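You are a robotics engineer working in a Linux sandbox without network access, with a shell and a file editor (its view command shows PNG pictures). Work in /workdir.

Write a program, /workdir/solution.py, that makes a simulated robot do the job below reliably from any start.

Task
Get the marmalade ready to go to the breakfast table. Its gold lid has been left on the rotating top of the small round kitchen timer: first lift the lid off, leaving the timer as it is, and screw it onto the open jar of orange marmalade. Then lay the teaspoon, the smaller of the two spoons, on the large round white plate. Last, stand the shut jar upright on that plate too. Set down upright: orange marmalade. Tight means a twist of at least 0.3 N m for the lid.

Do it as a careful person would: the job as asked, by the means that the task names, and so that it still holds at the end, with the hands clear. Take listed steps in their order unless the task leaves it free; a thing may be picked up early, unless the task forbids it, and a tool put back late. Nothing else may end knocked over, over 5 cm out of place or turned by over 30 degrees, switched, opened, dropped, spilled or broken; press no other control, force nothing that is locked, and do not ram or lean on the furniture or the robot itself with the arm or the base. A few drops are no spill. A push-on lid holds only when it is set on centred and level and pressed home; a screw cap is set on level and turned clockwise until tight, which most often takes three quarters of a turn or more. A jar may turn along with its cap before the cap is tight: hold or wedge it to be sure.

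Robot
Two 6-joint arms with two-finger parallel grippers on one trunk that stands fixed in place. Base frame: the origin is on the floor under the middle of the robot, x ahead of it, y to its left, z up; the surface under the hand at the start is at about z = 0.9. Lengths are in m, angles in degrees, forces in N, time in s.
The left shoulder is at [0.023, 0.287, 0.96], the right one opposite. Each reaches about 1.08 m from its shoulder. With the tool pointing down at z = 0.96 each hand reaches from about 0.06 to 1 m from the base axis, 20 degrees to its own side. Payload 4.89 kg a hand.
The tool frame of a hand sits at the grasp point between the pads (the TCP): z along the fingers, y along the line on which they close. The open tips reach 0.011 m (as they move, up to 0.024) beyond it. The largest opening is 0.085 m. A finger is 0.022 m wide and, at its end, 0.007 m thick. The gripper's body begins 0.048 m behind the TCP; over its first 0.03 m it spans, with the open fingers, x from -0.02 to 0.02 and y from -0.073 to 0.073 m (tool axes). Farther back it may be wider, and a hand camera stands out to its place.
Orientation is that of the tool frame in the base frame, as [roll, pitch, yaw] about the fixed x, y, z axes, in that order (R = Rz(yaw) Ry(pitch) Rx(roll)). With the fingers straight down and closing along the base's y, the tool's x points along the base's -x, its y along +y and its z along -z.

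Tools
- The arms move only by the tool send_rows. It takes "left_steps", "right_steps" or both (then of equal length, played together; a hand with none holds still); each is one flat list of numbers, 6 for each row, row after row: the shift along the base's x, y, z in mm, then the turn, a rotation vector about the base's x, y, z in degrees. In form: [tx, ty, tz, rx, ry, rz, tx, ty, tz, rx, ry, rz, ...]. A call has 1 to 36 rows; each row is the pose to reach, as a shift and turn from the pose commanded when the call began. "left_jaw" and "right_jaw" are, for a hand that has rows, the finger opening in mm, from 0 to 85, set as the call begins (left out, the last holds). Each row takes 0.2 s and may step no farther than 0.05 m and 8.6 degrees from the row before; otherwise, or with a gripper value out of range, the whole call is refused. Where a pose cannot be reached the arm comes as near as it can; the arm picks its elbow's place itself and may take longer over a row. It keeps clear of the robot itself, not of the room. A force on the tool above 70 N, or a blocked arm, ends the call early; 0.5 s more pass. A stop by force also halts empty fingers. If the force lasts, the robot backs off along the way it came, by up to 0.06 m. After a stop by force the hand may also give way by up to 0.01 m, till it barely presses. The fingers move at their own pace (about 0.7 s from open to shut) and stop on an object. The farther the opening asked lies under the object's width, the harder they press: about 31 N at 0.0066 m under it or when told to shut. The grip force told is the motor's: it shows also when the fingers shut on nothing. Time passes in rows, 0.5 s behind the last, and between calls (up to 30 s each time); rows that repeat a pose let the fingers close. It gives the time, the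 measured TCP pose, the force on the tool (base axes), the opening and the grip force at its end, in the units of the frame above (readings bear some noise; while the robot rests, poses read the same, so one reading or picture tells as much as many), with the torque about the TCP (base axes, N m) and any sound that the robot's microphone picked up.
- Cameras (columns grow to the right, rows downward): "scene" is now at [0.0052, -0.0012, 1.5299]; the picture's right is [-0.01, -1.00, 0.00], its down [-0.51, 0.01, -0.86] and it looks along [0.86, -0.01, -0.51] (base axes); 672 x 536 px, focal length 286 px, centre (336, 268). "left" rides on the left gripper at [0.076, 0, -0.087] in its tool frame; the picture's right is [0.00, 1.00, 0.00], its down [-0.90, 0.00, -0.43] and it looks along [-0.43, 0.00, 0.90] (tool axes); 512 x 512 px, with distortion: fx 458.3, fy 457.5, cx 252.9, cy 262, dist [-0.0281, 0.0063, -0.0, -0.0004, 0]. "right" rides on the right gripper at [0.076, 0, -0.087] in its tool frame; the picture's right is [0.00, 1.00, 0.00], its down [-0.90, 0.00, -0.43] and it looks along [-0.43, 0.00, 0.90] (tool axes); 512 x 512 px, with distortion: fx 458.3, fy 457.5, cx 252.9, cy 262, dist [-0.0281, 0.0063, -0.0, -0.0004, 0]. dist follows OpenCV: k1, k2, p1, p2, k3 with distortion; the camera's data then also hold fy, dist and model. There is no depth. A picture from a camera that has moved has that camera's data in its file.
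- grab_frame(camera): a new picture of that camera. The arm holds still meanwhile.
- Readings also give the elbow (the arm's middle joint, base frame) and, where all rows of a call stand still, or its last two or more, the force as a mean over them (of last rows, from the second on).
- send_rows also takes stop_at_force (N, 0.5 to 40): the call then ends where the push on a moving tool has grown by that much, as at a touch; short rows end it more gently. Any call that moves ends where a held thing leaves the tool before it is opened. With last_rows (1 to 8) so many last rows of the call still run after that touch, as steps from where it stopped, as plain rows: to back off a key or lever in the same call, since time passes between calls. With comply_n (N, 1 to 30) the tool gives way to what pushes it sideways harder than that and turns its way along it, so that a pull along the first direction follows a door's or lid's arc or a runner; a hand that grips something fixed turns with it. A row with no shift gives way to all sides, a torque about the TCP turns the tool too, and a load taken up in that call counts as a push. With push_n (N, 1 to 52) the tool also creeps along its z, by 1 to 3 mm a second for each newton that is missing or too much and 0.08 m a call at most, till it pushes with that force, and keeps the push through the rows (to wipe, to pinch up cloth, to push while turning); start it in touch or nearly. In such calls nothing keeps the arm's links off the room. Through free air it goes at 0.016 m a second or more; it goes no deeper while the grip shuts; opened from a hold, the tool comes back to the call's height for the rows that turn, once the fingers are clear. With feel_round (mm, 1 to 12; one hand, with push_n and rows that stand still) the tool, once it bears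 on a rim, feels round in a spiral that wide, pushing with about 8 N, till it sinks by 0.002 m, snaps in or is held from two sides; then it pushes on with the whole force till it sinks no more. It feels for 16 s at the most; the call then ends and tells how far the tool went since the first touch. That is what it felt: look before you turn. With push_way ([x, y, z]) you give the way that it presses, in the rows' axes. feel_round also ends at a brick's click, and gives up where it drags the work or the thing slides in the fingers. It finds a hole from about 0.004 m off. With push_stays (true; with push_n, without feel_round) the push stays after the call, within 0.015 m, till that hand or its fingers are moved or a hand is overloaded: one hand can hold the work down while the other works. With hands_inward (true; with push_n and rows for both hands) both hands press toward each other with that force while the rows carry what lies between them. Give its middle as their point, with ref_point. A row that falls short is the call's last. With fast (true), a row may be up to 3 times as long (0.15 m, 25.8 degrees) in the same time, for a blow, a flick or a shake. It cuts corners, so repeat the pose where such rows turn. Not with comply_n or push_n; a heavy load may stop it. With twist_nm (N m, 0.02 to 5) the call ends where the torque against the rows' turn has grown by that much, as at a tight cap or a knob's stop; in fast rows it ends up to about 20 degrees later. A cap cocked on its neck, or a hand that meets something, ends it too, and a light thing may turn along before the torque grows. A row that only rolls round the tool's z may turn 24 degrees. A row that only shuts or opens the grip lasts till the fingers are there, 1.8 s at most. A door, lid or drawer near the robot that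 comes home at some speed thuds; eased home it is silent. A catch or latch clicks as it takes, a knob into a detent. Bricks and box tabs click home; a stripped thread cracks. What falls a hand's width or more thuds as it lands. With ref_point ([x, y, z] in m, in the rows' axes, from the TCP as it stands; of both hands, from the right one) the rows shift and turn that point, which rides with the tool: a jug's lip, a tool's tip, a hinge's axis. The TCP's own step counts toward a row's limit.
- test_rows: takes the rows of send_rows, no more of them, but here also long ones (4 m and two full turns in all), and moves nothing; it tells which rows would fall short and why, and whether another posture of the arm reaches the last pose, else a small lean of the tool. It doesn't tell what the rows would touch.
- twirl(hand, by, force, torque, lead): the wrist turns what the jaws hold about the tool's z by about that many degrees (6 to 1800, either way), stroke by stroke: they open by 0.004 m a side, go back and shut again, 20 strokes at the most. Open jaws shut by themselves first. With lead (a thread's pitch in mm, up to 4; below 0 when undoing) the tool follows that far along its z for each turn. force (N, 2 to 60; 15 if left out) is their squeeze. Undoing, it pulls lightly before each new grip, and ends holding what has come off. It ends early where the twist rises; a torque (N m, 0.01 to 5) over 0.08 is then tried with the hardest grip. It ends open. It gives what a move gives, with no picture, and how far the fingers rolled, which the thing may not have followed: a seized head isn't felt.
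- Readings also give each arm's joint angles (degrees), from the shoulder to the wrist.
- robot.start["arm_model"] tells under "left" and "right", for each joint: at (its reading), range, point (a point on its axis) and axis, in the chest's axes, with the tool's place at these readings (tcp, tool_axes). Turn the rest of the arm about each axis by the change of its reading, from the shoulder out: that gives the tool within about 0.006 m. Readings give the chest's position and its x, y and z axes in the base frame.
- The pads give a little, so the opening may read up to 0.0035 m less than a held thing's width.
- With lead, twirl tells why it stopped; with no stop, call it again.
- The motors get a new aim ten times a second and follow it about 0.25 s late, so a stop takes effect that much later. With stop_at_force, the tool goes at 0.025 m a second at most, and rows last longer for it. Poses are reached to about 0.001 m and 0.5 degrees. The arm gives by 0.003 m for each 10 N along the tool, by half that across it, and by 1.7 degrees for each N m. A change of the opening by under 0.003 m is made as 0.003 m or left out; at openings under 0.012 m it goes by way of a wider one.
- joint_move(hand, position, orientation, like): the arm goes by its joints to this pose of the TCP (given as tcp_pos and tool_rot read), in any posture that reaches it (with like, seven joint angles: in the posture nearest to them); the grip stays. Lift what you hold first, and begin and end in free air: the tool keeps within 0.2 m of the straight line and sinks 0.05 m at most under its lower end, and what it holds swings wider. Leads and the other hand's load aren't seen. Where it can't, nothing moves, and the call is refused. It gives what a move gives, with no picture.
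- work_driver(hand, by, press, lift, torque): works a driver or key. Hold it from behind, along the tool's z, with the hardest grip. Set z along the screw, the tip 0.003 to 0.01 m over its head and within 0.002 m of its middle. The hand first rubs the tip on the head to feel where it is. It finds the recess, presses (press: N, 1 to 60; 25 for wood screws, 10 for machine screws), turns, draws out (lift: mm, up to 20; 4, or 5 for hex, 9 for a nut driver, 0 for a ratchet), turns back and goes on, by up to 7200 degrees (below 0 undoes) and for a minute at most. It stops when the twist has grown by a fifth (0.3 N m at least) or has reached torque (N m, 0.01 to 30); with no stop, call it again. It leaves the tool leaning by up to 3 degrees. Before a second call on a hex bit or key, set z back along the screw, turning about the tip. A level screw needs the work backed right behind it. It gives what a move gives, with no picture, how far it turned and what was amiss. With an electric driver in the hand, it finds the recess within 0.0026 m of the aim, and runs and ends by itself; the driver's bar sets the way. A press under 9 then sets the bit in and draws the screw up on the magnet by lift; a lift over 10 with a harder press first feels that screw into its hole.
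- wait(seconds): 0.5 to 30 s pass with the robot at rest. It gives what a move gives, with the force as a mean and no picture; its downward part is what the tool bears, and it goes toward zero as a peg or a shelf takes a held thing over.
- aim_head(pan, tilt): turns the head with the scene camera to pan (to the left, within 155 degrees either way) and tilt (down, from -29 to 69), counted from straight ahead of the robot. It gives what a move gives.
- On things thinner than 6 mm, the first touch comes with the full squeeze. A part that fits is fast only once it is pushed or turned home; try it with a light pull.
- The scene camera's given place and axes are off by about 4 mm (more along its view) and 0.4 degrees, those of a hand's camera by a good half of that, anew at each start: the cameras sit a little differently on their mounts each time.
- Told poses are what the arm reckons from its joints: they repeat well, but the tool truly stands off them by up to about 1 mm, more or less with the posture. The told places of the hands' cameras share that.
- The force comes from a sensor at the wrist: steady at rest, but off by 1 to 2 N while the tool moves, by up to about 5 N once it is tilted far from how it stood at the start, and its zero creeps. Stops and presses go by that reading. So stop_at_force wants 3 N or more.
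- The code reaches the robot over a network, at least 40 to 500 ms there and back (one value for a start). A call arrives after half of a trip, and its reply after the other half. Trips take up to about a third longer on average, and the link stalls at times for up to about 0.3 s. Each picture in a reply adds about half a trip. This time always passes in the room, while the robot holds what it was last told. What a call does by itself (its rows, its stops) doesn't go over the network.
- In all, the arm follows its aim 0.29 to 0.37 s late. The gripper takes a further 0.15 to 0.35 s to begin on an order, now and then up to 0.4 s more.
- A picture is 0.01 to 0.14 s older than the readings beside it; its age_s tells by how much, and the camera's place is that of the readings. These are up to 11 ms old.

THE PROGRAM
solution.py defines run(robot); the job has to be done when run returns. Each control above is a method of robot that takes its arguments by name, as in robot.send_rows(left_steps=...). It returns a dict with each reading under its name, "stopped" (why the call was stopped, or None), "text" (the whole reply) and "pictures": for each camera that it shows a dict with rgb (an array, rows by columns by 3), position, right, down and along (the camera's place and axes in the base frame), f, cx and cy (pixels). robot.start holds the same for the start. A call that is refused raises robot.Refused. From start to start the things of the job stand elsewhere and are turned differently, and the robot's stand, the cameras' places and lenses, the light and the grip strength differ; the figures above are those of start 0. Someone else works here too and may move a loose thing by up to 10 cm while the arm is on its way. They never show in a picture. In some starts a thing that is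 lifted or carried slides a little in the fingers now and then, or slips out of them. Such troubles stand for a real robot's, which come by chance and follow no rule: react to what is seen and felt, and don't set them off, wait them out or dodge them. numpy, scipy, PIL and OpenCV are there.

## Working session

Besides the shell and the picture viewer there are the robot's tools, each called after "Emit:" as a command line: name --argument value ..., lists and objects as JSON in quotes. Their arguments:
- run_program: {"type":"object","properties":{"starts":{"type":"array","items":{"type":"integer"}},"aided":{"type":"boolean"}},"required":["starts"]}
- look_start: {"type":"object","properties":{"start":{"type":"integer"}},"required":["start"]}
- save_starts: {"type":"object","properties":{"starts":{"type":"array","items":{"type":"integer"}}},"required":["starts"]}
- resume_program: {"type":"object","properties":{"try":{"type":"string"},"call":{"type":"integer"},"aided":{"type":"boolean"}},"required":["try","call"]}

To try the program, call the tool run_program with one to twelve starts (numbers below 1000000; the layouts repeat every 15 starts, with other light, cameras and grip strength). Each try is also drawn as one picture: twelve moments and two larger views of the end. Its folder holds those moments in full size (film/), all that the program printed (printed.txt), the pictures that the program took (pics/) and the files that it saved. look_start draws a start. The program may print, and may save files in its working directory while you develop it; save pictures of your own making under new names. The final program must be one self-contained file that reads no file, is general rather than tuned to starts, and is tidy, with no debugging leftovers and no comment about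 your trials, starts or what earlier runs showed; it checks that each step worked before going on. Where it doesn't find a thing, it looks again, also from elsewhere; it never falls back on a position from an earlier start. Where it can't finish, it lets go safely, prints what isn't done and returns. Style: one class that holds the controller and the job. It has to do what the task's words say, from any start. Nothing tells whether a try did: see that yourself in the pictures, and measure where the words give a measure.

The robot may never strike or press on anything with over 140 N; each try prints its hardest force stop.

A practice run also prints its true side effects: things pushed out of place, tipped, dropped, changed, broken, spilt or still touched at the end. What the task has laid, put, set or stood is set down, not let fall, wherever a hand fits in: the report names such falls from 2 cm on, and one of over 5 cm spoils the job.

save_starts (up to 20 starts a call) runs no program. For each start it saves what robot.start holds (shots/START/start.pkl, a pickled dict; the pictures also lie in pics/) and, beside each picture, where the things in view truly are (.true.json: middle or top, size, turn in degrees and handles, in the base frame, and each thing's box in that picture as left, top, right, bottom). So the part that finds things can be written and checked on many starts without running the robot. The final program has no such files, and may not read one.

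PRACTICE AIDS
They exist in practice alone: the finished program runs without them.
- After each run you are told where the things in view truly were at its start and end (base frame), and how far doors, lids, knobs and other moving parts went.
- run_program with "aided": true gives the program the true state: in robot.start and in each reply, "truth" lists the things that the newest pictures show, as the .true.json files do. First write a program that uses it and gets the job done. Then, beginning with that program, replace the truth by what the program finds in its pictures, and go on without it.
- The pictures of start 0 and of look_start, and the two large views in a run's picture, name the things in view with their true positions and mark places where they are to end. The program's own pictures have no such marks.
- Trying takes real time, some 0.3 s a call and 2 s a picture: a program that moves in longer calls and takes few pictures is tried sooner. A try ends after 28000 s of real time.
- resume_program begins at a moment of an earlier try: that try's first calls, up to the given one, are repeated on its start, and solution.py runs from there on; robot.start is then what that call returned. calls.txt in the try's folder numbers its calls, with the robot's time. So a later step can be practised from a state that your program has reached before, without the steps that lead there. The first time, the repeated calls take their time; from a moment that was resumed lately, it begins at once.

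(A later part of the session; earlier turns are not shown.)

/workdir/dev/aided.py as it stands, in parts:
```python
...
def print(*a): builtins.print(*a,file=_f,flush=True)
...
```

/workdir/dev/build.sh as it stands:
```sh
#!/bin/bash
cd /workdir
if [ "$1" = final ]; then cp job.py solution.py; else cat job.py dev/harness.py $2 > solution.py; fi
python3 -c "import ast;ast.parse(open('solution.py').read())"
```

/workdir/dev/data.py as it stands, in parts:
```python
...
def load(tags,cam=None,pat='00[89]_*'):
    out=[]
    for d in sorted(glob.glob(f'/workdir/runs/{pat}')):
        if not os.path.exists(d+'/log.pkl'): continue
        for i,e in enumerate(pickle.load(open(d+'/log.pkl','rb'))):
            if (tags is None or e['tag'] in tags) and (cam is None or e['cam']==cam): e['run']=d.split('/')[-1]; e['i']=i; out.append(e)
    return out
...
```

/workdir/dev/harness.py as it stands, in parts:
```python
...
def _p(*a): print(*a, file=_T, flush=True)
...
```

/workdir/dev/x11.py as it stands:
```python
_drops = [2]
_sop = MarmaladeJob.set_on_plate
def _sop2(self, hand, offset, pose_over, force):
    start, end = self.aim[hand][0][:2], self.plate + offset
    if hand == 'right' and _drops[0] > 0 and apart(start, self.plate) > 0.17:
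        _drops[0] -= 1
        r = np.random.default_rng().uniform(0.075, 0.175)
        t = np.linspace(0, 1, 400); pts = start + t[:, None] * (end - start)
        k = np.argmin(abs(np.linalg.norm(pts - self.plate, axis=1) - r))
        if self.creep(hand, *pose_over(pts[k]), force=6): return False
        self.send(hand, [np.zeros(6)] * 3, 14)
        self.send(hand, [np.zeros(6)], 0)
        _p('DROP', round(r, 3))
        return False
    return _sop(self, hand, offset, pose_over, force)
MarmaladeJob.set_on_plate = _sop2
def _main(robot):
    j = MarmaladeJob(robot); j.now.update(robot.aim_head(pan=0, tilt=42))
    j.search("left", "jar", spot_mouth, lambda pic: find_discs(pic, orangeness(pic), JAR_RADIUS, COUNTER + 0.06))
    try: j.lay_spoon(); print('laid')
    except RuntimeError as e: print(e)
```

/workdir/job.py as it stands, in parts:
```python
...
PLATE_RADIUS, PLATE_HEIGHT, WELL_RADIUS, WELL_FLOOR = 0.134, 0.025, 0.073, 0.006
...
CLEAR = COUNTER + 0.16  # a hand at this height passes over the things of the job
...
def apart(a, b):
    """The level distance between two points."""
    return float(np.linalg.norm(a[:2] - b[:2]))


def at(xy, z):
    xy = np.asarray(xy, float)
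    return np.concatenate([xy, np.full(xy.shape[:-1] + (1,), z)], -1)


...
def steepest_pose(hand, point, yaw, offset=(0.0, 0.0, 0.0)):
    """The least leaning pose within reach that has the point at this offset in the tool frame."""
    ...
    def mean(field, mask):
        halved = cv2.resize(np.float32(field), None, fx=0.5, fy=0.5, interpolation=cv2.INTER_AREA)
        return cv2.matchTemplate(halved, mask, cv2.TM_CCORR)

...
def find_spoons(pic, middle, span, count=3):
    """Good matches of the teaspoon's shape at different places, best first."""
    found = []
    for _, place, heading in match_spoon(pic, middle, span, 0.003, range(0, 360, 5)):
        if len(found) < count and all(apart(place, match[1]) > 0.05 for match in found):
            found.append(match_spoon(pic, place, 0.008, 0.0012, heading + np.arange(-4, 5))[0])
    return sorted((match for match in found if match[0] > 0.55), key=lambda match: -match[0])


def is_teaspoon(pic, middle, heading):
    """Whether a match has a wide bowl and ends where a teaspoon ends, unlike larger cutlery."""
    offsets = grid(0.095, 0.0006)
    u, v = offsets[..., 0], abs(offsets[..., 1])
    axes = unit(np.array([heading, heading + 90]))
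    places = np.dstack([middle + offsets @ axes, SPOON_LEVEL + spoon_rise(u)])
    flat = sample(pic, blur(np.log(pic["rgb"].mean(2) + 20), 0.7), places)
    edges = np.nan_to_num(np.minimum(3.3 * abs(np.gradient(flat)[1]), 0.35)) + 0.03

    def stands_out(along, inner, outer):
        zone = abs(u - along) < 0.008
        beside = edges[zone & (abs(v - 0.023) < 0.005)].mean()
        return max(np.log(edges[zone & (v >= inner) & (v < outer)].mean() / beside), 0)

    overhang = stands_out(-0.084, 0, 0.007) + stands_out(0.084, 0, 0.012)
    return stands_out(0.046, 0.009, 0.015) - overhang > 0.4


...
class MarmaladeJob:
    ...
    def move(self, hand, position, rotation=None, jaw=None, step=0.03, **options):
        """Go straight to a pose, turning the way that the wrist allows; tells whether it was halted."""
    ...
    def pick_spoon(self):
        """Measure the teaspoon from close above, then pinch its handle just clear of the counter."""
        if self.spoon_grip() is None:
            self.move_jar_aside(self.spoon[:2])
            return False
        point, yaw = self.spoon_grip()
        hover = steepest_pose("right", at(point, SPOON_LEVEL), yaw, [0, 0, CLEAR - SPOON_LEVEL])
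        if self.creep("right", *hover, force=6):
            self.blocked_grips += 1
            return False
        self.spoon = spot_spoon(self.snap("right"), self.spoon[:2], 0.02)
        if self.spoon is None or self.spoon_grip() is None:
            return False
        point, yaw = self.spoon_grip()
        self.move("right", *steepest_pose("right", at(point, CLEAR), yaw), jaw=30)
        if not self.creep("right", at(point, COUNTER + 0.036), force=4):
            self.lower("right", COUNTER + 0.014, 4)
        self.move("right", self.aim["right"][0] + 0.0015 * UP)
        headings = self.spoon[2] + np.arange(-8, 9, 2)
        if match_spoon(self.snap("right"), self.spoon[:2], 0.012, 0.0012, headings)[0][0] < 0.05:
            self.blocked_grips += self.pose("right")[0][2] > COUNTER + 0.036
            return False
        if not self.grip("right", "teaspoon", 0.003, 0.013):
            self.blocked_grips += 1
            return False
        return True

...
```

```bash
cd /workdir && python3 - <<'E'
import pickle,numpy as np
R=pickle.load(open('/tmp/it.pkl','rb'))
lab=np.array([r[2] for r in R]); F=np.array([r[5] for r in R]); S=np.array([r[3] for r in R]); hard=np.array(['34_' in r[0] for r in R])
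me=F[:,:,1:3].mean(2); mi=F[:,:,1:3].min(2)
so=lambda k,b:np.maximum(np.log(F[:,k,0]/b[:,k]),0)
v=so(0,mi)-so(1,me)-so(2,me); v0=so(0,me)-so(1,me)-so(2,me)
print('FP',[(R[i][0][-12:],round(R[i][3],2),np.round(R[i][4],2).tolist(),round(float(v[i]),2),round(float(v0[i]),2)) for i in np.where((lab!=1)&(v>0.35))[0]])
print('true S pct',np.percentile(S[(lab==1)&~hard],[0,1,2,5,10,50]).round(2),'hard',np.percentile(S[(lab==1)&hard],[0,5,10,25,50]).round(2))
print('low true',[(R[i][0][-12:],round(R[i][3],2),round(float(v[i]),2)) for i in np.where((lab==1)&~hard&(S<0.78))[0]])
print('high false',[(round(R[i][3],2),round(float(v[i]),2)) for i in np.where((lab==0)&(S>0.65))[0]])
E
```

```text
FP [('/014_start15', 0.63, [0.45, -0.12], 0.48, 0.32), ('/014_start36', 0.56, [0.72, -0.02], 1.37, 1.23), ('/015_start45', 0.74, [0.88, 0.42], 0.83, 0.78), ('/015_start47', 0.61, [0.72, -0.02], 1.51, 1.36), ('/015_start53', 0.56, [0.72, 0.04], 1.16, 1.03), ('/015_start57', 0.58, [0.72, 0.0], 1.24, 1.08), ('/015_start66', 0.56, [0.72, -0.01], 1.36, 1.23), ('/028_start96', 0.59, [0.72, -0.02], 1.34, 1.18), ('030_start107', 0.58, [0.72, -0.02], 1.47, 1.34), ('030_start111', 0.56, [0.72, -0.02], 1.39, 1.24), ('030_start113', 0.58, [0.72, 0.03], 1.09, 1.03), ('034_start135', 0.65, [0.73, -0.1], 0.93, 0.91), ('034_start136', 0.56, [0.69, -0.02], 0.86, 0.8), ('034_start142', 0.67, [0.58, -0.0], 0.51, 0.32)]
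true S pct [0.57 0.67 0.71 0.8  0.91 1.2 ] hard [0.55 0.62 0.68 0.73 0.92]
low true [('s/013_start6', 0.7, 1.37), ('s/013_start6', 0.67, 1.51), ('/014_start19', 0.71, 1.11), ('/014_start19', 0.68, 1.37), ('/014_start23', 0.66, 1.29), ('/014_start23', 0.65, 1.23), ('/014_start23', 0.66, 1.13), ('/014_start27', 0.76, 0.99), ('/014_start27', 0.76, 1.08), ('/014_start44', 0.77, 1.59), ('/015_start53', 0.67, 1.61), ('/015_start66', 0.77, 1.23), ('/015_start66', 0.57, 1.57), ('/027_start84', 0.74, 1.33), ('/028_start88', 0.71, 1.33), ('030_start105', 0.72, 1.72), ('030_start107', 0.76, 1.61), ('030_start113', 0.71, 1.27)]
high false [(0.82, -0.41), (0.81, -0.37), (0.69, -0.58), (0.65, -1.45), (0.76, 0.11), (0.7, 0.05), (0.69, 0.18), (0.74, 0.83), (0.8, 0.08), (0.67, -1.56), (0.66, -1.54), (0.67, -1.6), (0.68, -1.56), (0.68, -1.69), (0.67, -1.56), (0.67, 0.51)]
```

```bash
cd /workdir && python3 - <<'E'
s=open('job.py').read()
def rep(a,b,n=1):
    global s
    assert s.count(a)==n,(a,s.count(a))
    s=s.replace(a,b)
rep("if match[0] > 0.55), key","if match[0] > 0.6), key")
rep('''    u, v = offsets[..., 0], abs(offsets[..., 1])
''','''    u, v = np.moveaxis(offsets, -1, 0)
''')
rep('''    def stands_out(along, inner, outer):
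        zone = abs(u - along) < 0.008
        beside = edges[zone & (abs(v - 0.023) < 0.005)].mean()
        return max(np.log(edges[zone & (v >= inner) & (v < outer)].mean() / beside), 0)

    overhang = stands_out(-0.084, 0, 0.007) + stands_out(0.084, 0, 0.012)
    return stands_out(0.046, 0.009, 0.015) - overhang > 0.4
''','''    def stands_out(along, inner, outer, combine):
        zone = abs(u - along) < 0.008
        beside = combine([edges[zone & (abs(v - side) < 0.005)].mean() for side in (-0.023, 0.023)])
        return max(np.log(edges[zone & (abs(v) >= inner) & (abs(v) < outer)].mean() / beside), 0)

    overhang = stands_out(-0.084, 0, 0.007, np.mean) + stands_out(0.084, 0, 0.012, np.mean)
    return stands_out(0.046, 0.009, 0.015, np.min) - overhang > 0.55
''')
rep('''        self.move("right", *steepest_pose("right", at(point, CLEAR), yaw), jaw=30)
''','''        beside_plate = 0 < apart(point, self.plate) - PLATE_RADIUS < 0.032
        self.move("right", *steepest_pose("right", at(point, CLEAR), yaw), jaw=17 if beside_plate else 30)
''')
open('job.py','w').write(s)
E
sed -i 's/uniform(0.075, 0.175)/uniform(0.11, 0.17)/; s/np.zeros(6)\] \* 3, 14)/np.zeros(6)] * 3, 13)/' dev/x11.py; cat >> dev/x11.py <<'E'
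_ms = match_spoon
def match_spoon(*a):
    v = _ms(*a)
    if sys._getframe(1).f_code.co_name == 'pick_spoon': _p('CLOSE', round(v[0][0], 2))
    return v
E
dev/build.sh dev dev/x11.py
```

```text
(no output)
```

Emit:
run_program --starts '[151,152,156,157,147,148]' --aided true

```text
start 151: the program ran to its end; ended at 328 s after 133 calls; force stops 0; side effects: teaspoon was let fall 2 cm into its place; picture: runs/035_start151/film.png
truly, at the start (base frame, m): orange marmalade jar middle [0.596, 0.056, 0.951], turned -51.0 degrees; teaspoon middle [0.609, -0.226, 0.907], turned -115.0 degrees; dinner plate middle [0.807, 0.04, 0.912], turned 90.0 degrees; kitchen timer middle [0.659, 0.302, 0.917], turned -100.0 degrees; lid middle [0.659, 0.302, 0.964], turned -100.0 degrees; dial middle [0.659, 0.302, 0.948], turned to 0.0 degrees (shut 0.0, open 355.0); mug middle [0.79, -0.27, 0.947], turned -125.0 degrees
truly, at the end (base frame, m): orange marmalade jar middle [0.596, 0.056, 0.951], turned -51.0 degrees; teaspoon middle [0.717, -0.062, 0.922], turned -30.0 degrees; dinner plate middle [0.807, 0.04, 0.912], turned 90.0 degrees; kitchen timer middle [0.659, 0.302, 0.917], turned -100.0 degrees; tumbler middle [0.65, -0.47, 0.946], turned -90.0 degrees; lid middle [0.659, 0.302, 0.964], turned -100.0 degrees; dial middle [0.659, 0.302, 0.948], turned to 0.0 degrees (shut 0.0, open 355.0); dish brush middle [0.78, -0.5, 0.92], turned -82.0 degrees
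truly, parts that move: dial turns from 0 (shut) to 355 (open) degrees: 0 at the start, 0 to 0 on the way, 0 at the end; kettle lid turns from 0 (shut) to 82 (open) degrees: -0 at the start, -0 to -0 on the way, -0 at the end; kettle switch turns from 0 (shut) to 14 (open) degrees: 0 at the start, 0 to 0 on the way, 0 at the end; food cupboard door turns from 0 (shut) to 100 (open) degrees: 0 at the start, 0 to 0 on the way, 0 at the end; cutlery drawer slides from 0 (shut) to 400 (open) mm: 0 at the start, 0 to 0 on the way, 0 at the end
the teaspoon could not be laid down

start 152: the program ran to its end; ended at 248 s after 102 calls; force stops 0; side effects: teaspoon was let fall 4 cm into its place; picture: runs/035_start152/film.png
truly, at the start (base frame, m): orange marmalade jar middle [0.576, -0.028, 0.951], turned -76.0 degrees; teaspoon middle [0.632, -0.275, 0.907], turned -179.0 degrees; dinner plate middle [0.85, 0.01, 0.912], turned -90.0 degrees; kitchen timer middle [0.709, 0.227, 0.917], turned 62.0 degrees; lid middle [0.709, 0.227, 0.964], turned 62.0 degrees; dial middle [0.709, 0.227, 0.948], turned to 0.0 degrees (shut 0.0, open 355.0); mug middle [0.84, -0.32, 0.947], turned -125.0 degrees; tumbler middle [0.7, -0.52, 0.946], turned -90.0 degrees
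truly, at the end (base frame, m): orange marmalade jar middle [0.576, -0.028, 0.951], turned -76.0 degrees; teaspoon middle [0.761, -0.107, 0.907], turned 144.0 degrees; dinner plate middle [0.85, 0.01, 0.912], turned -90.0 degrees; kitchen timer middle [0.709, 0.227, 0.917], turned 62.0 degrees; mug middle [0.84, -0.32, 0.947], turned -125.0 degrees; tumbler middle [0.7, -0.52, 0.946], turned -90.0 degrees; dish brush middle [0.83, -0.55, 0.92], turned -82.0 degrees; mug middle [1.0, -0.418, 0.947], turned -90.0 degrees; kettle switch middle [1.003, -0.276, 0.938], turned to 0.0 degrees (shut 0.0, open 14.0); kettle lid middle [1.1, -0.224, 1.115], turned to -0.0 degrees (shut 0.0, open 82.0); dish cloth middle [0.985, -0.535, 0.903], its own corners [[0.904, -0.464, 0.901], [0.903, -0.471, 0.903], [0.907, -0.469, 0.904], [0.911, -0.466, 0.906]], 27% lying open; kettle middle [1.1, -0.252, 1.014], turned -90.0 degrees; lid middle [0.709, 0.227, 0.964], turned 62.0 degrees; dial middle [0.709, 0.227, 0.948], turned to 0.0 degrees (shut 0.0, open 355.0)
truly, parts that move: dial turns from 0 (shut) to 355 (open) degrees: 0 at the start, 0 to 0 on the way, 0 at the end; kettle lid turns from 0 (shut) to 82 (open) degrees: -0 at the start, -0 to -0 on the way, -0 at the end; kettle switch turns from 0 (shut) to 14 (open) degrees: 0 at the start, 0 to 0 on the way, 0 at the end; food cupboard door turns from 0 (shut) to 100 (open) degrees: 0 at the start, 0 to 0 on the way, 0 at the end; cutlery drawer slides from 0 (shut) to 400 (open) mm: 0 at the start, 0 to 0 on the way, 0 at the end
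the teaspoon was not found

start 156: the program ran to its end; ended at 1105 s after 434 calls; force stops 0; side effects: dinner plate was pushed out of place; picture: runs/035_start156/film.png
truly, at the start (base frame, m): orange marmalade jar middle [0.572, 0.012, 0.951], turned -131.0 degrees; teaspoon middle [0.646, -0.27, 0.907], turned 118.0 degrees; dinner plate middle [0.85, 0.01, 0.912], turned -90.0 degrees; kitchen timer middle [0.719, 0.273, 0.917], turned -65.0 degrees; lid middle [0.719, 0.273, 0.964], turned -65.0 degrees; dial middle [0.719, 0.273, 0.948], turned to 0.0 degrees (shut 0.0, open 355.0); mug middle [0.84, -0.32, 0.947], turned -125.0 degrees; cutlery drawer middle [0.709, 0.2, 0.754], slid to 0.0 (shut 0.0, open 0.4)
truly, at the end (base frame, m): orange marmalade jar middle [0.572, 0.012, 0.951], turned -131.0 degrees; teaspoon middle [0.805, -0.073, 0.907], turned 154.0 degrees; dinner plate middle [0.886, 0.056, 0.912], turned -99.0 degrees; kitchen timer middle [0.719, 0.273, 0.917], turned -65.0 degrees; tumbler middle [0.7, -0.52, 0.946], turned -90.0 degrees; lid middle [0.719, 0.273, 0.964], turned -65.0 degrees; dial middle [0.719, 0.273, 0.948], turned to 0.0 degrees (shut 0.0, open 355.0)
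truly, parts that move: dial turns from 0 (shut) to 355 (open) degrees: 0 at the start, 0 to 0 on the way, 0 at the end; cutlery drawer slides from 0 (shut) to 400 (open) mm: 0 at the start, 0 to 0 on the way, 0 at the end; kettle lid turns from 0 (shut) to 82 (open) degrees: -0 at the start, -0 to -0 on the way, -0 at the end; kettle switch turns from 0 (shut) to 14 (open) degrees: 0 at the start, 0 to 0 on the way, 0 at the end; food cupboard door turns from 0 (shut) to 100 (open) degrees: 0 at the start, 0 to 0 on the way, 0 at the end
the teaspoon could not be laid down

start 157: the program ran to its end; ended at 311 s after 133 calls; force stops 0; side effects: teaspoon was let fall 2 cm into its place; picture: runs/035_start157/film.png
truly, at the start (base frame, m): orange marmalade jar middle [0.471, 0.079, 0.951], turned 73.0 degrees; teaspoon middle [0.481, -0.085, 0.907], turned 40.0 degrees; dinner plate middle [0.717, -0.017, 0.912], turned 87.0 degrees; kitchen timer middle [0.609, 0.324, 0.917], turned 60.0 degrees; lid middle [0.609, 0.324, 0.964], turned 60.0 degrees; dial middle [0.609, 0.324, 0.948], turned to 0.0 degrees (shut 0.0, open 355.0); cereal bowl middle [0.815, 0.315, 0.934], turned -90.0 degrees; mug middle [0.74, -0.27, 0.947], turned -125.0 degrees; spoon middle [0.755, 0.435, 0.909], turned -16.0 degrees
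truly, at the end (base frame, m): orange marmalade jar middle [0.471, 0.079, 0.951], turned 73.0 degrees; teaspoon middle [0.635, -0.052, 0.923], turned -16.0 degrees; dinner plate middle [0.729, -0.014, 0.912], turned 93.0 degrees; kitchen timer middle [0.609, 0.324, 0.917], turned 60.0 degrees; tumbler middle [0.6, -0.47, 0.946], turned -90.0 degrees; lid middle [0.609, 0.324, 0.964], turned 60.0 degrees; dial middle [0.609, 0.324, 0.948], turned to 0.0 degrees (shut 0.0, open 355.0); dish brush middle [0.73, -0.5, 0.92], turned -82.0 degrees; spoon middle [0.755, 0.435, 0.909], turned -16.0 degrees; milk pan middle [0.76, 0.72, 0.949], turned 90.0 degrees; mug middle [0.74, -0.27, 0.947], turned -125.0 degrees
truly, parts that move: dial turns from 0 (shut) to 355 (open) degrees: 0 at the start, 0 to 0 on the way, 0 at the end; kettle lid turns from 0 (shut) to 82 (open) degrees: -0 at the start, -0 to -0 on the way, -0 at the end; kettle switch turns from 0 (shut) to 14 (open) degrees: 0 at the start, 0 to 0 on the way, 0 at the end; cutlery drawer slides from 0 (shut) to 400 (open) mm: 0 at the start, 0 to 0 on the way, 0 at the end
the teaspoon could not be laid down

start 147: the program ran to its end; ended at 160 s after 68 calls; force stops 0; side effects: none; picture: runs/035_start147/film.png
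truly, at the start (base frame, m): orange marmalade jar middle [0.576, 0.048, 0.951], turned -15.0 degrees; teaspoon middle [0.796, -0.164, 0.907], turned 8.0 degrees; dinner plate middle [0.852, 0.021, 0.912], turned 91.0 degrees; kitchen timer middle [0.619, 0.174, 0.917], turned 120.0 degrees; lid middle [0.619, 0.174, 0.964], turned 120.0 degrees; dial middle [0.619, 0.174, 0.948], turned to 0.0 degrees (shut 0.0, open 355.0); mug middle [0.84, -0.32, 0.947], turned -125.0 degrees; tumbler middle [0.7, -0.52, 0.946], turned -90.0 degrees
truly, at the end (base frame, m): orange marmalade jar middle [0.576, 0.048, 0.951], turned -15.0 degrees; teaspoon middle [0.829, -0.004, 0.915], turned -28.0 degrees; dinner plate middle [0.852, 0.021, 0.912], turned 91.0 degrees; kitchen timer middle [0.619, 0.174, 0.917], turned 120.0 degrees; lid middle [0.619, 0.174, 0.964], turned 120.0 degrees; dial middle [0.619, 0.174, 0.948], turned to 0.0 degrees (shut 0.0, open 355.0); mug middle [0.84, -0.32, 0.947], turned -125.0 degrees; kettle lid middle [1.1, -0.224, 1.115], turned to -0.0 degrees (shut 0.0, open 82.0); kettle switch middle [1.003, -0.276, 0.938], turned to 0.0 degrees (shut 0.0, open 14.0); cereal bowl middle [0.915, 0.265, 0.934], turned -90.0 degrees; kettle middle [1.1, -0.252, 1.014], turned -90.0 degrees
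truly, parts that move: dial turns from 0 (shut) to 355 (open) degrees: 0 at the start, 0 to 0 on the way, 0 at the end; kettle lid turns from 0 (shut) to 82 (open) degrees: -0 at the start, -0 to -0 on the way, -0 at the end; kettle switch turns from 0 (shut) to 14 (open) degrees: 0 at the start, 0 to 0 on the way, 0 at the end; cutlery drawer slides from 0 (shut) to 400 (open) mm: 0 at the start, 0 to 0 on the way, 0 at the end
laid

start 148: the program ran to its end; ended at 762 s after 293 calls; force stops 0; side effects: teaspoon was let fall 4 cm into its place; picture: runs/035_start148/film.png
truly, at the start (base frame, m): orange marmalade jar middle [0.51, 0.019, 0.951], turned 31.0 degrees; teaspoon middle [0.598, -0.178, 0.907], turned -168.0 degrees; dinner plate middle [0.8, 0.01, 0.912], turned -90.0 degrees; kitchen timer middle [0.65, 0.244, 0.917], turned -118.0 degrees; lid middle [0.65, 0.244, 0.964], turned -118.0 degrees; dial middle [0.65, 0.244, 0.948], turned to 0.0 degrees (shut 0.0, open 355.0); mug middle [0.79, -0.32, 0.947], turned -125.0 degrees; tumbler middle [0.65, -0.52, 0.946], turned -90.0 degrees
truly, at the end (base frame, m): orange marmalade jar middle [0.51, 0.019, 0.951], turned 31.0 degrees; teaspoon middle [0.71, -0.111, 0.907], turned 138.0 degrees; dinner plate middle [0.8, 0.01, 0.912], turned -90.0 degrees; kitchen timer middle [0.65, 0.244, 0.917], turned -118.0 degrees; tumbler middle [0.65, -0.52, 0.946], turned -90.0 degrees; lid middle [0.65, 0.244, 0.964], turned -118.0 degrees; dial middle [0.65, 0.244, 0.948], turned to 0.0 degrees (shut 0.0, open 355.0); dish brush middle [0.78, -0.55, 0.92], turned -82.0 degrees
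truly, parts that move: dial turns from 0 (shut) to 355 (open) degrees: 0 at the start, 0 to 0 on the way, 0 at the end; kettle lid turns from 0 (shut) to 82 (open) degrees: -0 at the start, -0 to -0 on the way, -0 at the end; kettle switch turns from 0 (shut) to 14 (open) degrees: 0 at the start, 0 to 0 on the way, 0 at the end; cutlery drawer slides from 0 (shut) to 400 (open) mm: 0 at the start, 0 to 0 on the way, 0 at the end
the teaspoon could not be laid down
```

```bash
cd /workdir && ls && cat dev/build.sh && wc -l job.py && grep -E "DROP|CLOSE|pick_spoon|TOUCH|spot_spoon" runs/035_*/trace.txt | cut -c1-220 | head -120
```

```text
dev
job.py
ov.py
ov2.py
pics
runs
shots
solution.py
start0
#!/bin/bash
cd /workdir
if [ "$1" = final ]; then cp job.py solution.py; else cat job.py dev/harness.py $2 > solution.py; fi
python3 -c "import ast;ast.parse(open('solution.py').read())"
1000 job.py
runs/035_start147/trace.txt:#15 pic6 spot_spoon -> [0.7952, -0.1618, 8.0]
runs/035_start147/trace.txt:#17 pic7 spot_spoon -> [0.7952, -0.1618, 8.0]
runs/035_start147/trace.txt:    #20 t56.3 right {'stop_at_force': 4} tcp [0.7871, -0.1624, 0.9235] w 0.0301 F [0.1, 0.1, 0.6] Mz 0.01 STOP stopped in row 10 (right hand): TOUCH 
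runs/035_start147/trace.txt:CLOSE 0.42
runs/035_start147/trace.txt:#23 pic8 pick_spoon -> True
runs/035_start147/trace.txt:DROP 0.12
runs/035_start147/trace.txt:#37 pic12 spot_spoon -> [0.8076, -0.0913, 279.0]
runs/035_start147/trace.txt:#39 pic13 spot_spoon -> None
runs/035_start147/trace.txt:#39 pic13 pick_spoon -> False
runs/035_start147/trace.txt:#46 pic17 spot_spoon -> [0.8077, -0.0919, 280.0]
runs/035_start147/trace.txt:#48 pic18 spot_spoon -> [0.8046, -0.0988, 288.0]
runs/035_start147/trace.txt:    #50 t125.9 right {'stop_at_force': 4} tcp [0.8019, -0.0914, 0.9485] w 0.0301 F [-0.1, 0.4, 0.7] Mz 0.02 STOP stopped in row 25 (right hand): TOUCH 
runs/035_start147/trace.txt:CLOSE 0.78
runs/035_start147/trace.txt:#53 pic19 pick_spoon -> True
runs/035_start147/trace.txt:    #57 t140.4 right {'stop_at_force': 3} tcp [0.815, -0.006, 0.9362] w 0.0032 F [-0.2, -1.1, 0.1] Mz 0.01 STOP stopped in row 18 (right hand): TOUCH 
runs/035_start147/trace.txt:#68 pic25 spot_spoon -> [0.8304, -0.001, 329.0]
runs/035_start148/trace.txt:#15 pic6 spot_spoon -> [0.5972, -0.1842, 193.0]
runs/035_start148/trace.txt:#17 pic7 spot_spoon -> [0.5957, -0.1833, 194.0]
runs/035_start148/trace.txt:    #20 t58.0 right {'stop_at_force': 4} tcp [0.604, -0.1812, 0.9242] w 0.03 F [-0.3, 0.5, 1.1] Mz 0.01 STOP stopped in row 10 (right hand): TOUCH 
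runs/035_start148/trace.txt:CLOSE 0.41
runs/035_start148/trace.txt:#23 pic8 pick_spoon -> True
runs/035_start148/trace.txt:#35 pic12 spot_spoon -> [0.6467, -0.1628, 161.0]
runs/035_start148/trace.txt:#37 pic13 spot_spoon -> [0.6422, -0.1593, 161.0]
runs/035_start148/trace.txt:    #40 t107.7 right {'stop_at_force': 4} tcp [0.6501, -0.1617, 0.9242] w 0.03 F [-0.6, 0.3, 1.0] Mz 0.01 STOP stopped in row 9 (right hand): TOUCH 
runs/035_start148/trace.txt:CLOSE 0.69
runs/035_start148/trace.txt:#43 pic14 pick_spoon -> True
runs/035_start148/trace.txt:DROP 0.148
runs/035_start148/trace.txt:#57 pic18 spot_spoon -> None
runs/035_start148/trace.txt:#61 pic20 spot_spoon -> None
runs/035_start148/trace.txt:#63 pic21 spot_spoon -> None
runs/035_start148/trace.txt:#65 pic22 spot_spoon -> None
runs/035_start148/trace.txt:#67 pic23 spot_spoon -> [0.7078, -0.1164, 139.0]
runs/035_start148/trace.txt:#69 pic24 spot_spoon -> None
runs/035_start148/trace.txt:#71 pic25 spot_spoon -> None
runs/035_start148/trace.txt:#73 pic26 spot_spoon -> None
runs/035_start148/trace.txt:#75 pic27 spot_spoon -> None
runs/035_start148/trace.txt:#77 pic28 spot_spoon -> None
runs/035_start148/trace.txt:#79 pic29 spot_spoon -> [0.7131, -0.1149, 139.0]
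runs/035_start148/trace.txt:#81 pic30 spot_spoon -> None
runs/035_start148/trace.txt:#81 pic30 pick_spoon -> False
runs/035_start148/trace.txt:#88 pic34 spot_spoon -> None
runs/035_start148/trace.txt:#92 pic36 spot_spoon -> None
runs/035_start148/trace.txt:#94 pic37 spot_spoon -> None
runs/035_start148/trace.txt:#96 pic38 spot_spoon -> None
runs/035_start148/trace.txt:#98 pic39 spot_spoon -> [0.7078, -0.1164, 139.0]
runs/035_start148/trace.txt:#100 pic40 spot_spoon -> None
runs/035_start148/trace.txt:#102 pic41 spot_spoon -> None
runs/035_start148/trace.txt:#104 pic42 spot_spoon -> None
runs/035_start148/trace.txt:#106 pic43 spot_spoon -> None
runs/035_start148/trace.txt:#108 pic44 spot_spoon -> None
runs/035_start148/trace.txt:#110 pic45 spot_spoon -> [0.7118, -0.1146, 139.0]
runs/035_start148/trace.txt:#112 pic46 spot_spoon -> None
runs/035_start148/trace.txt:#112 pic46 pick_spoon -> False
runs/035_start148/trace.txt:#119 pic50 spot_spoon -> None
runs/035_start148/trace.txt:#123 pic52 spot_spoon -> None
runs/035_start148/trace.txt:#125 pic53 spot_spoon -> None
runs/035_start148/trace.txt:#127 pic54 spot_spoon -> None
runs/035_start148/trace.txt:#129 pic55 spot_spoon -> None
runs/035_start148/trace.txt:#131 pic56 spot_spoon -> None
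runs/035_start148/trace.txt:#133 pic57 spot_spoon -> None
runs/035_start148/trace.txt:#135 pic58 spot_spoon -> None
runs/035_start148/trace.txt:#137 pic59 spot_spoon -> None
runs/035_start148/trace.txt:#139 pic60 spot_spoon -> [0.7127, -0.1146, 139.0]
runs/035_start148/trace.txt:#141 pic61 spot_spoon -> None
runs/035_start148/trace.txt:#141 pic61 pick_spoon -> False
runs/035_start148/trace.txt:#148 pic65 spot_spoon -> None
runs/035_start148/trace.txt:#152 pic67 spot_spoon -> None
runs/035_start148/trace.txt:#154 pic68 spot_spoon -> None
runs/035_start148/trace.txt:#156 pic69 spot_spoon -> None
runs/035_start148/trace.txt:#158 pic70 spot_spoon -> [0.7078, -0.1164, 139.0]
runs/035_start148/trace.txt:#160 pic71 spot_spoon -> None
runs/035_start148/trace.txt:#162 pic72 spot_spoon -> None
runs/035_start148/trace.txt:#164 pic73 spot_spoon -> None
runs/035_start148/trace.txt:#166 pic74 spot_spoon -> None
runs/035_start148/trace.txt:#168 pic75 spot_spoon -> None
runs/035_start148/trace.txt:#170 pic76 spot_spoon -> [0.712, -0.1146, 139.0]
runs/035_start148/trace.txt:#172 pic77 spot_spoon -> None
runs/035_start148/trace.txt:#172 pic77 pick_spoon -> False
runs/035_start148/trace.txt:#179 pic81 spot_spoon -> None
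runs/035_start148/trace.txt:#183 pic83 spot_spoon -> None
runs/035_start148/trace.txt:#185 pic84 spot_spoon -> None
runs/035_start148/trace.txt:#187 pic85 spot_spoon -> None
runs/035_start148/trace.txt:#189 pic86 spot_spoon -> [0.7078, -0.1164, 139.0]
runs/035_start148/trace.txt:#191 pic87 spot_spoon -> None
runs/035_start148/trace.txt:#193 pic88 spot_spoon -> None
runs/035_start148/trace.txt:#195 pic89 spot_spoon -> None
runs/035_start148/trace.txt:#197 pic90 spot_spoon -> None
runs/035_start148/trace.txt:#199 pic91 spot_spoon -> None
runs/035_start148/trace.txt:#201 pic92 spot_spoon -> [0.7124, -0.115, 139.0]
runs/035_start148/trace.txt:#203 pic93 spot_spoon -> None
runs/035_start148/trace.txt:#203 pic93 pick_spoon -> False
runs/035_start148/trace.txt:#210 pic97 spot_spoon -> None
runs/035_start148/trace.txt:#214 pic99 spot_spoon -> None
runs/035_start148/trace.txt:#216 pic100 spot_spoon -> None
runs/035_start148/trace.txt:#218 pic101 spot_spoon -> None
runs/035_start148/trace.txt:#220 pic102 spot_spoon -> None
runs/035_start148/trace.txt:#222 pic103 spot_spoon -> None
runs/035_start148/trace.txt:#224 pic104 spot_spoon -> None
runs/035_start148/trace.txt:#226 pic105 spot_spoon -> None
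runs/035_start148/trace.txt:#228 pic106 spot_spoon -> None
runs/035_start148/trace.txt:#230 pic107 spot_spoon -> [0.7129, -0.1145, 139.0]
runs/035_start148/trace.txt:#232 pic108 spot_spoon -> None
runs/035_start148/trace.txt:#232 pic108 pick_spoon -> False
runs/035_start148/trace.txt:#239 pic112 spot_spoon -> None
runs/035_start148/trace.txt:#243 pic114 spot_spoon -> None
runs/035_start148/trace.txt:#245 pic115 spot_spoon -> None
runs/035_start148/trace.txt:#247 pic116 spot_spoon -> None
runs/035_start148/trace.txt:#249 pic117 spot_spoon -> None
runs/035_start148/trace.txt:#251 pic118 spot_spoon -> None
runs/035_start148/trace.txt:#253 pic119 spot_spoon -> None
runs/035_start148/trace.txt:#255 pic120 spot_spoon -> None
runs/035_start148/trace.txt:#257 pic121 spot_spoon -> None
runs/035_start148/trace.txt:#259 pic122 spot_spoon -> None
runs/035_start148/trace.txt:#261 pic123 spot_spoon -> [0.7125, -0.115, 139.0]
runs/035_start148/trace.txt:#263 pic124 spot_spoon -> None
runs/035_start148/trace.txt:#263 pic124 pick_spoon -> False
runs/035_start148/trace.txt:#270 pic128 spot_spoon -> None
runs/035_start148/trace.txt:#274 pic130 spot_spoon -> None
runs/035_start148/trace.txt:#276 pic131 spot_spoon -> None
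runs/035_start148/trace.txt:#278 pic132 spot_spoon -> None
```

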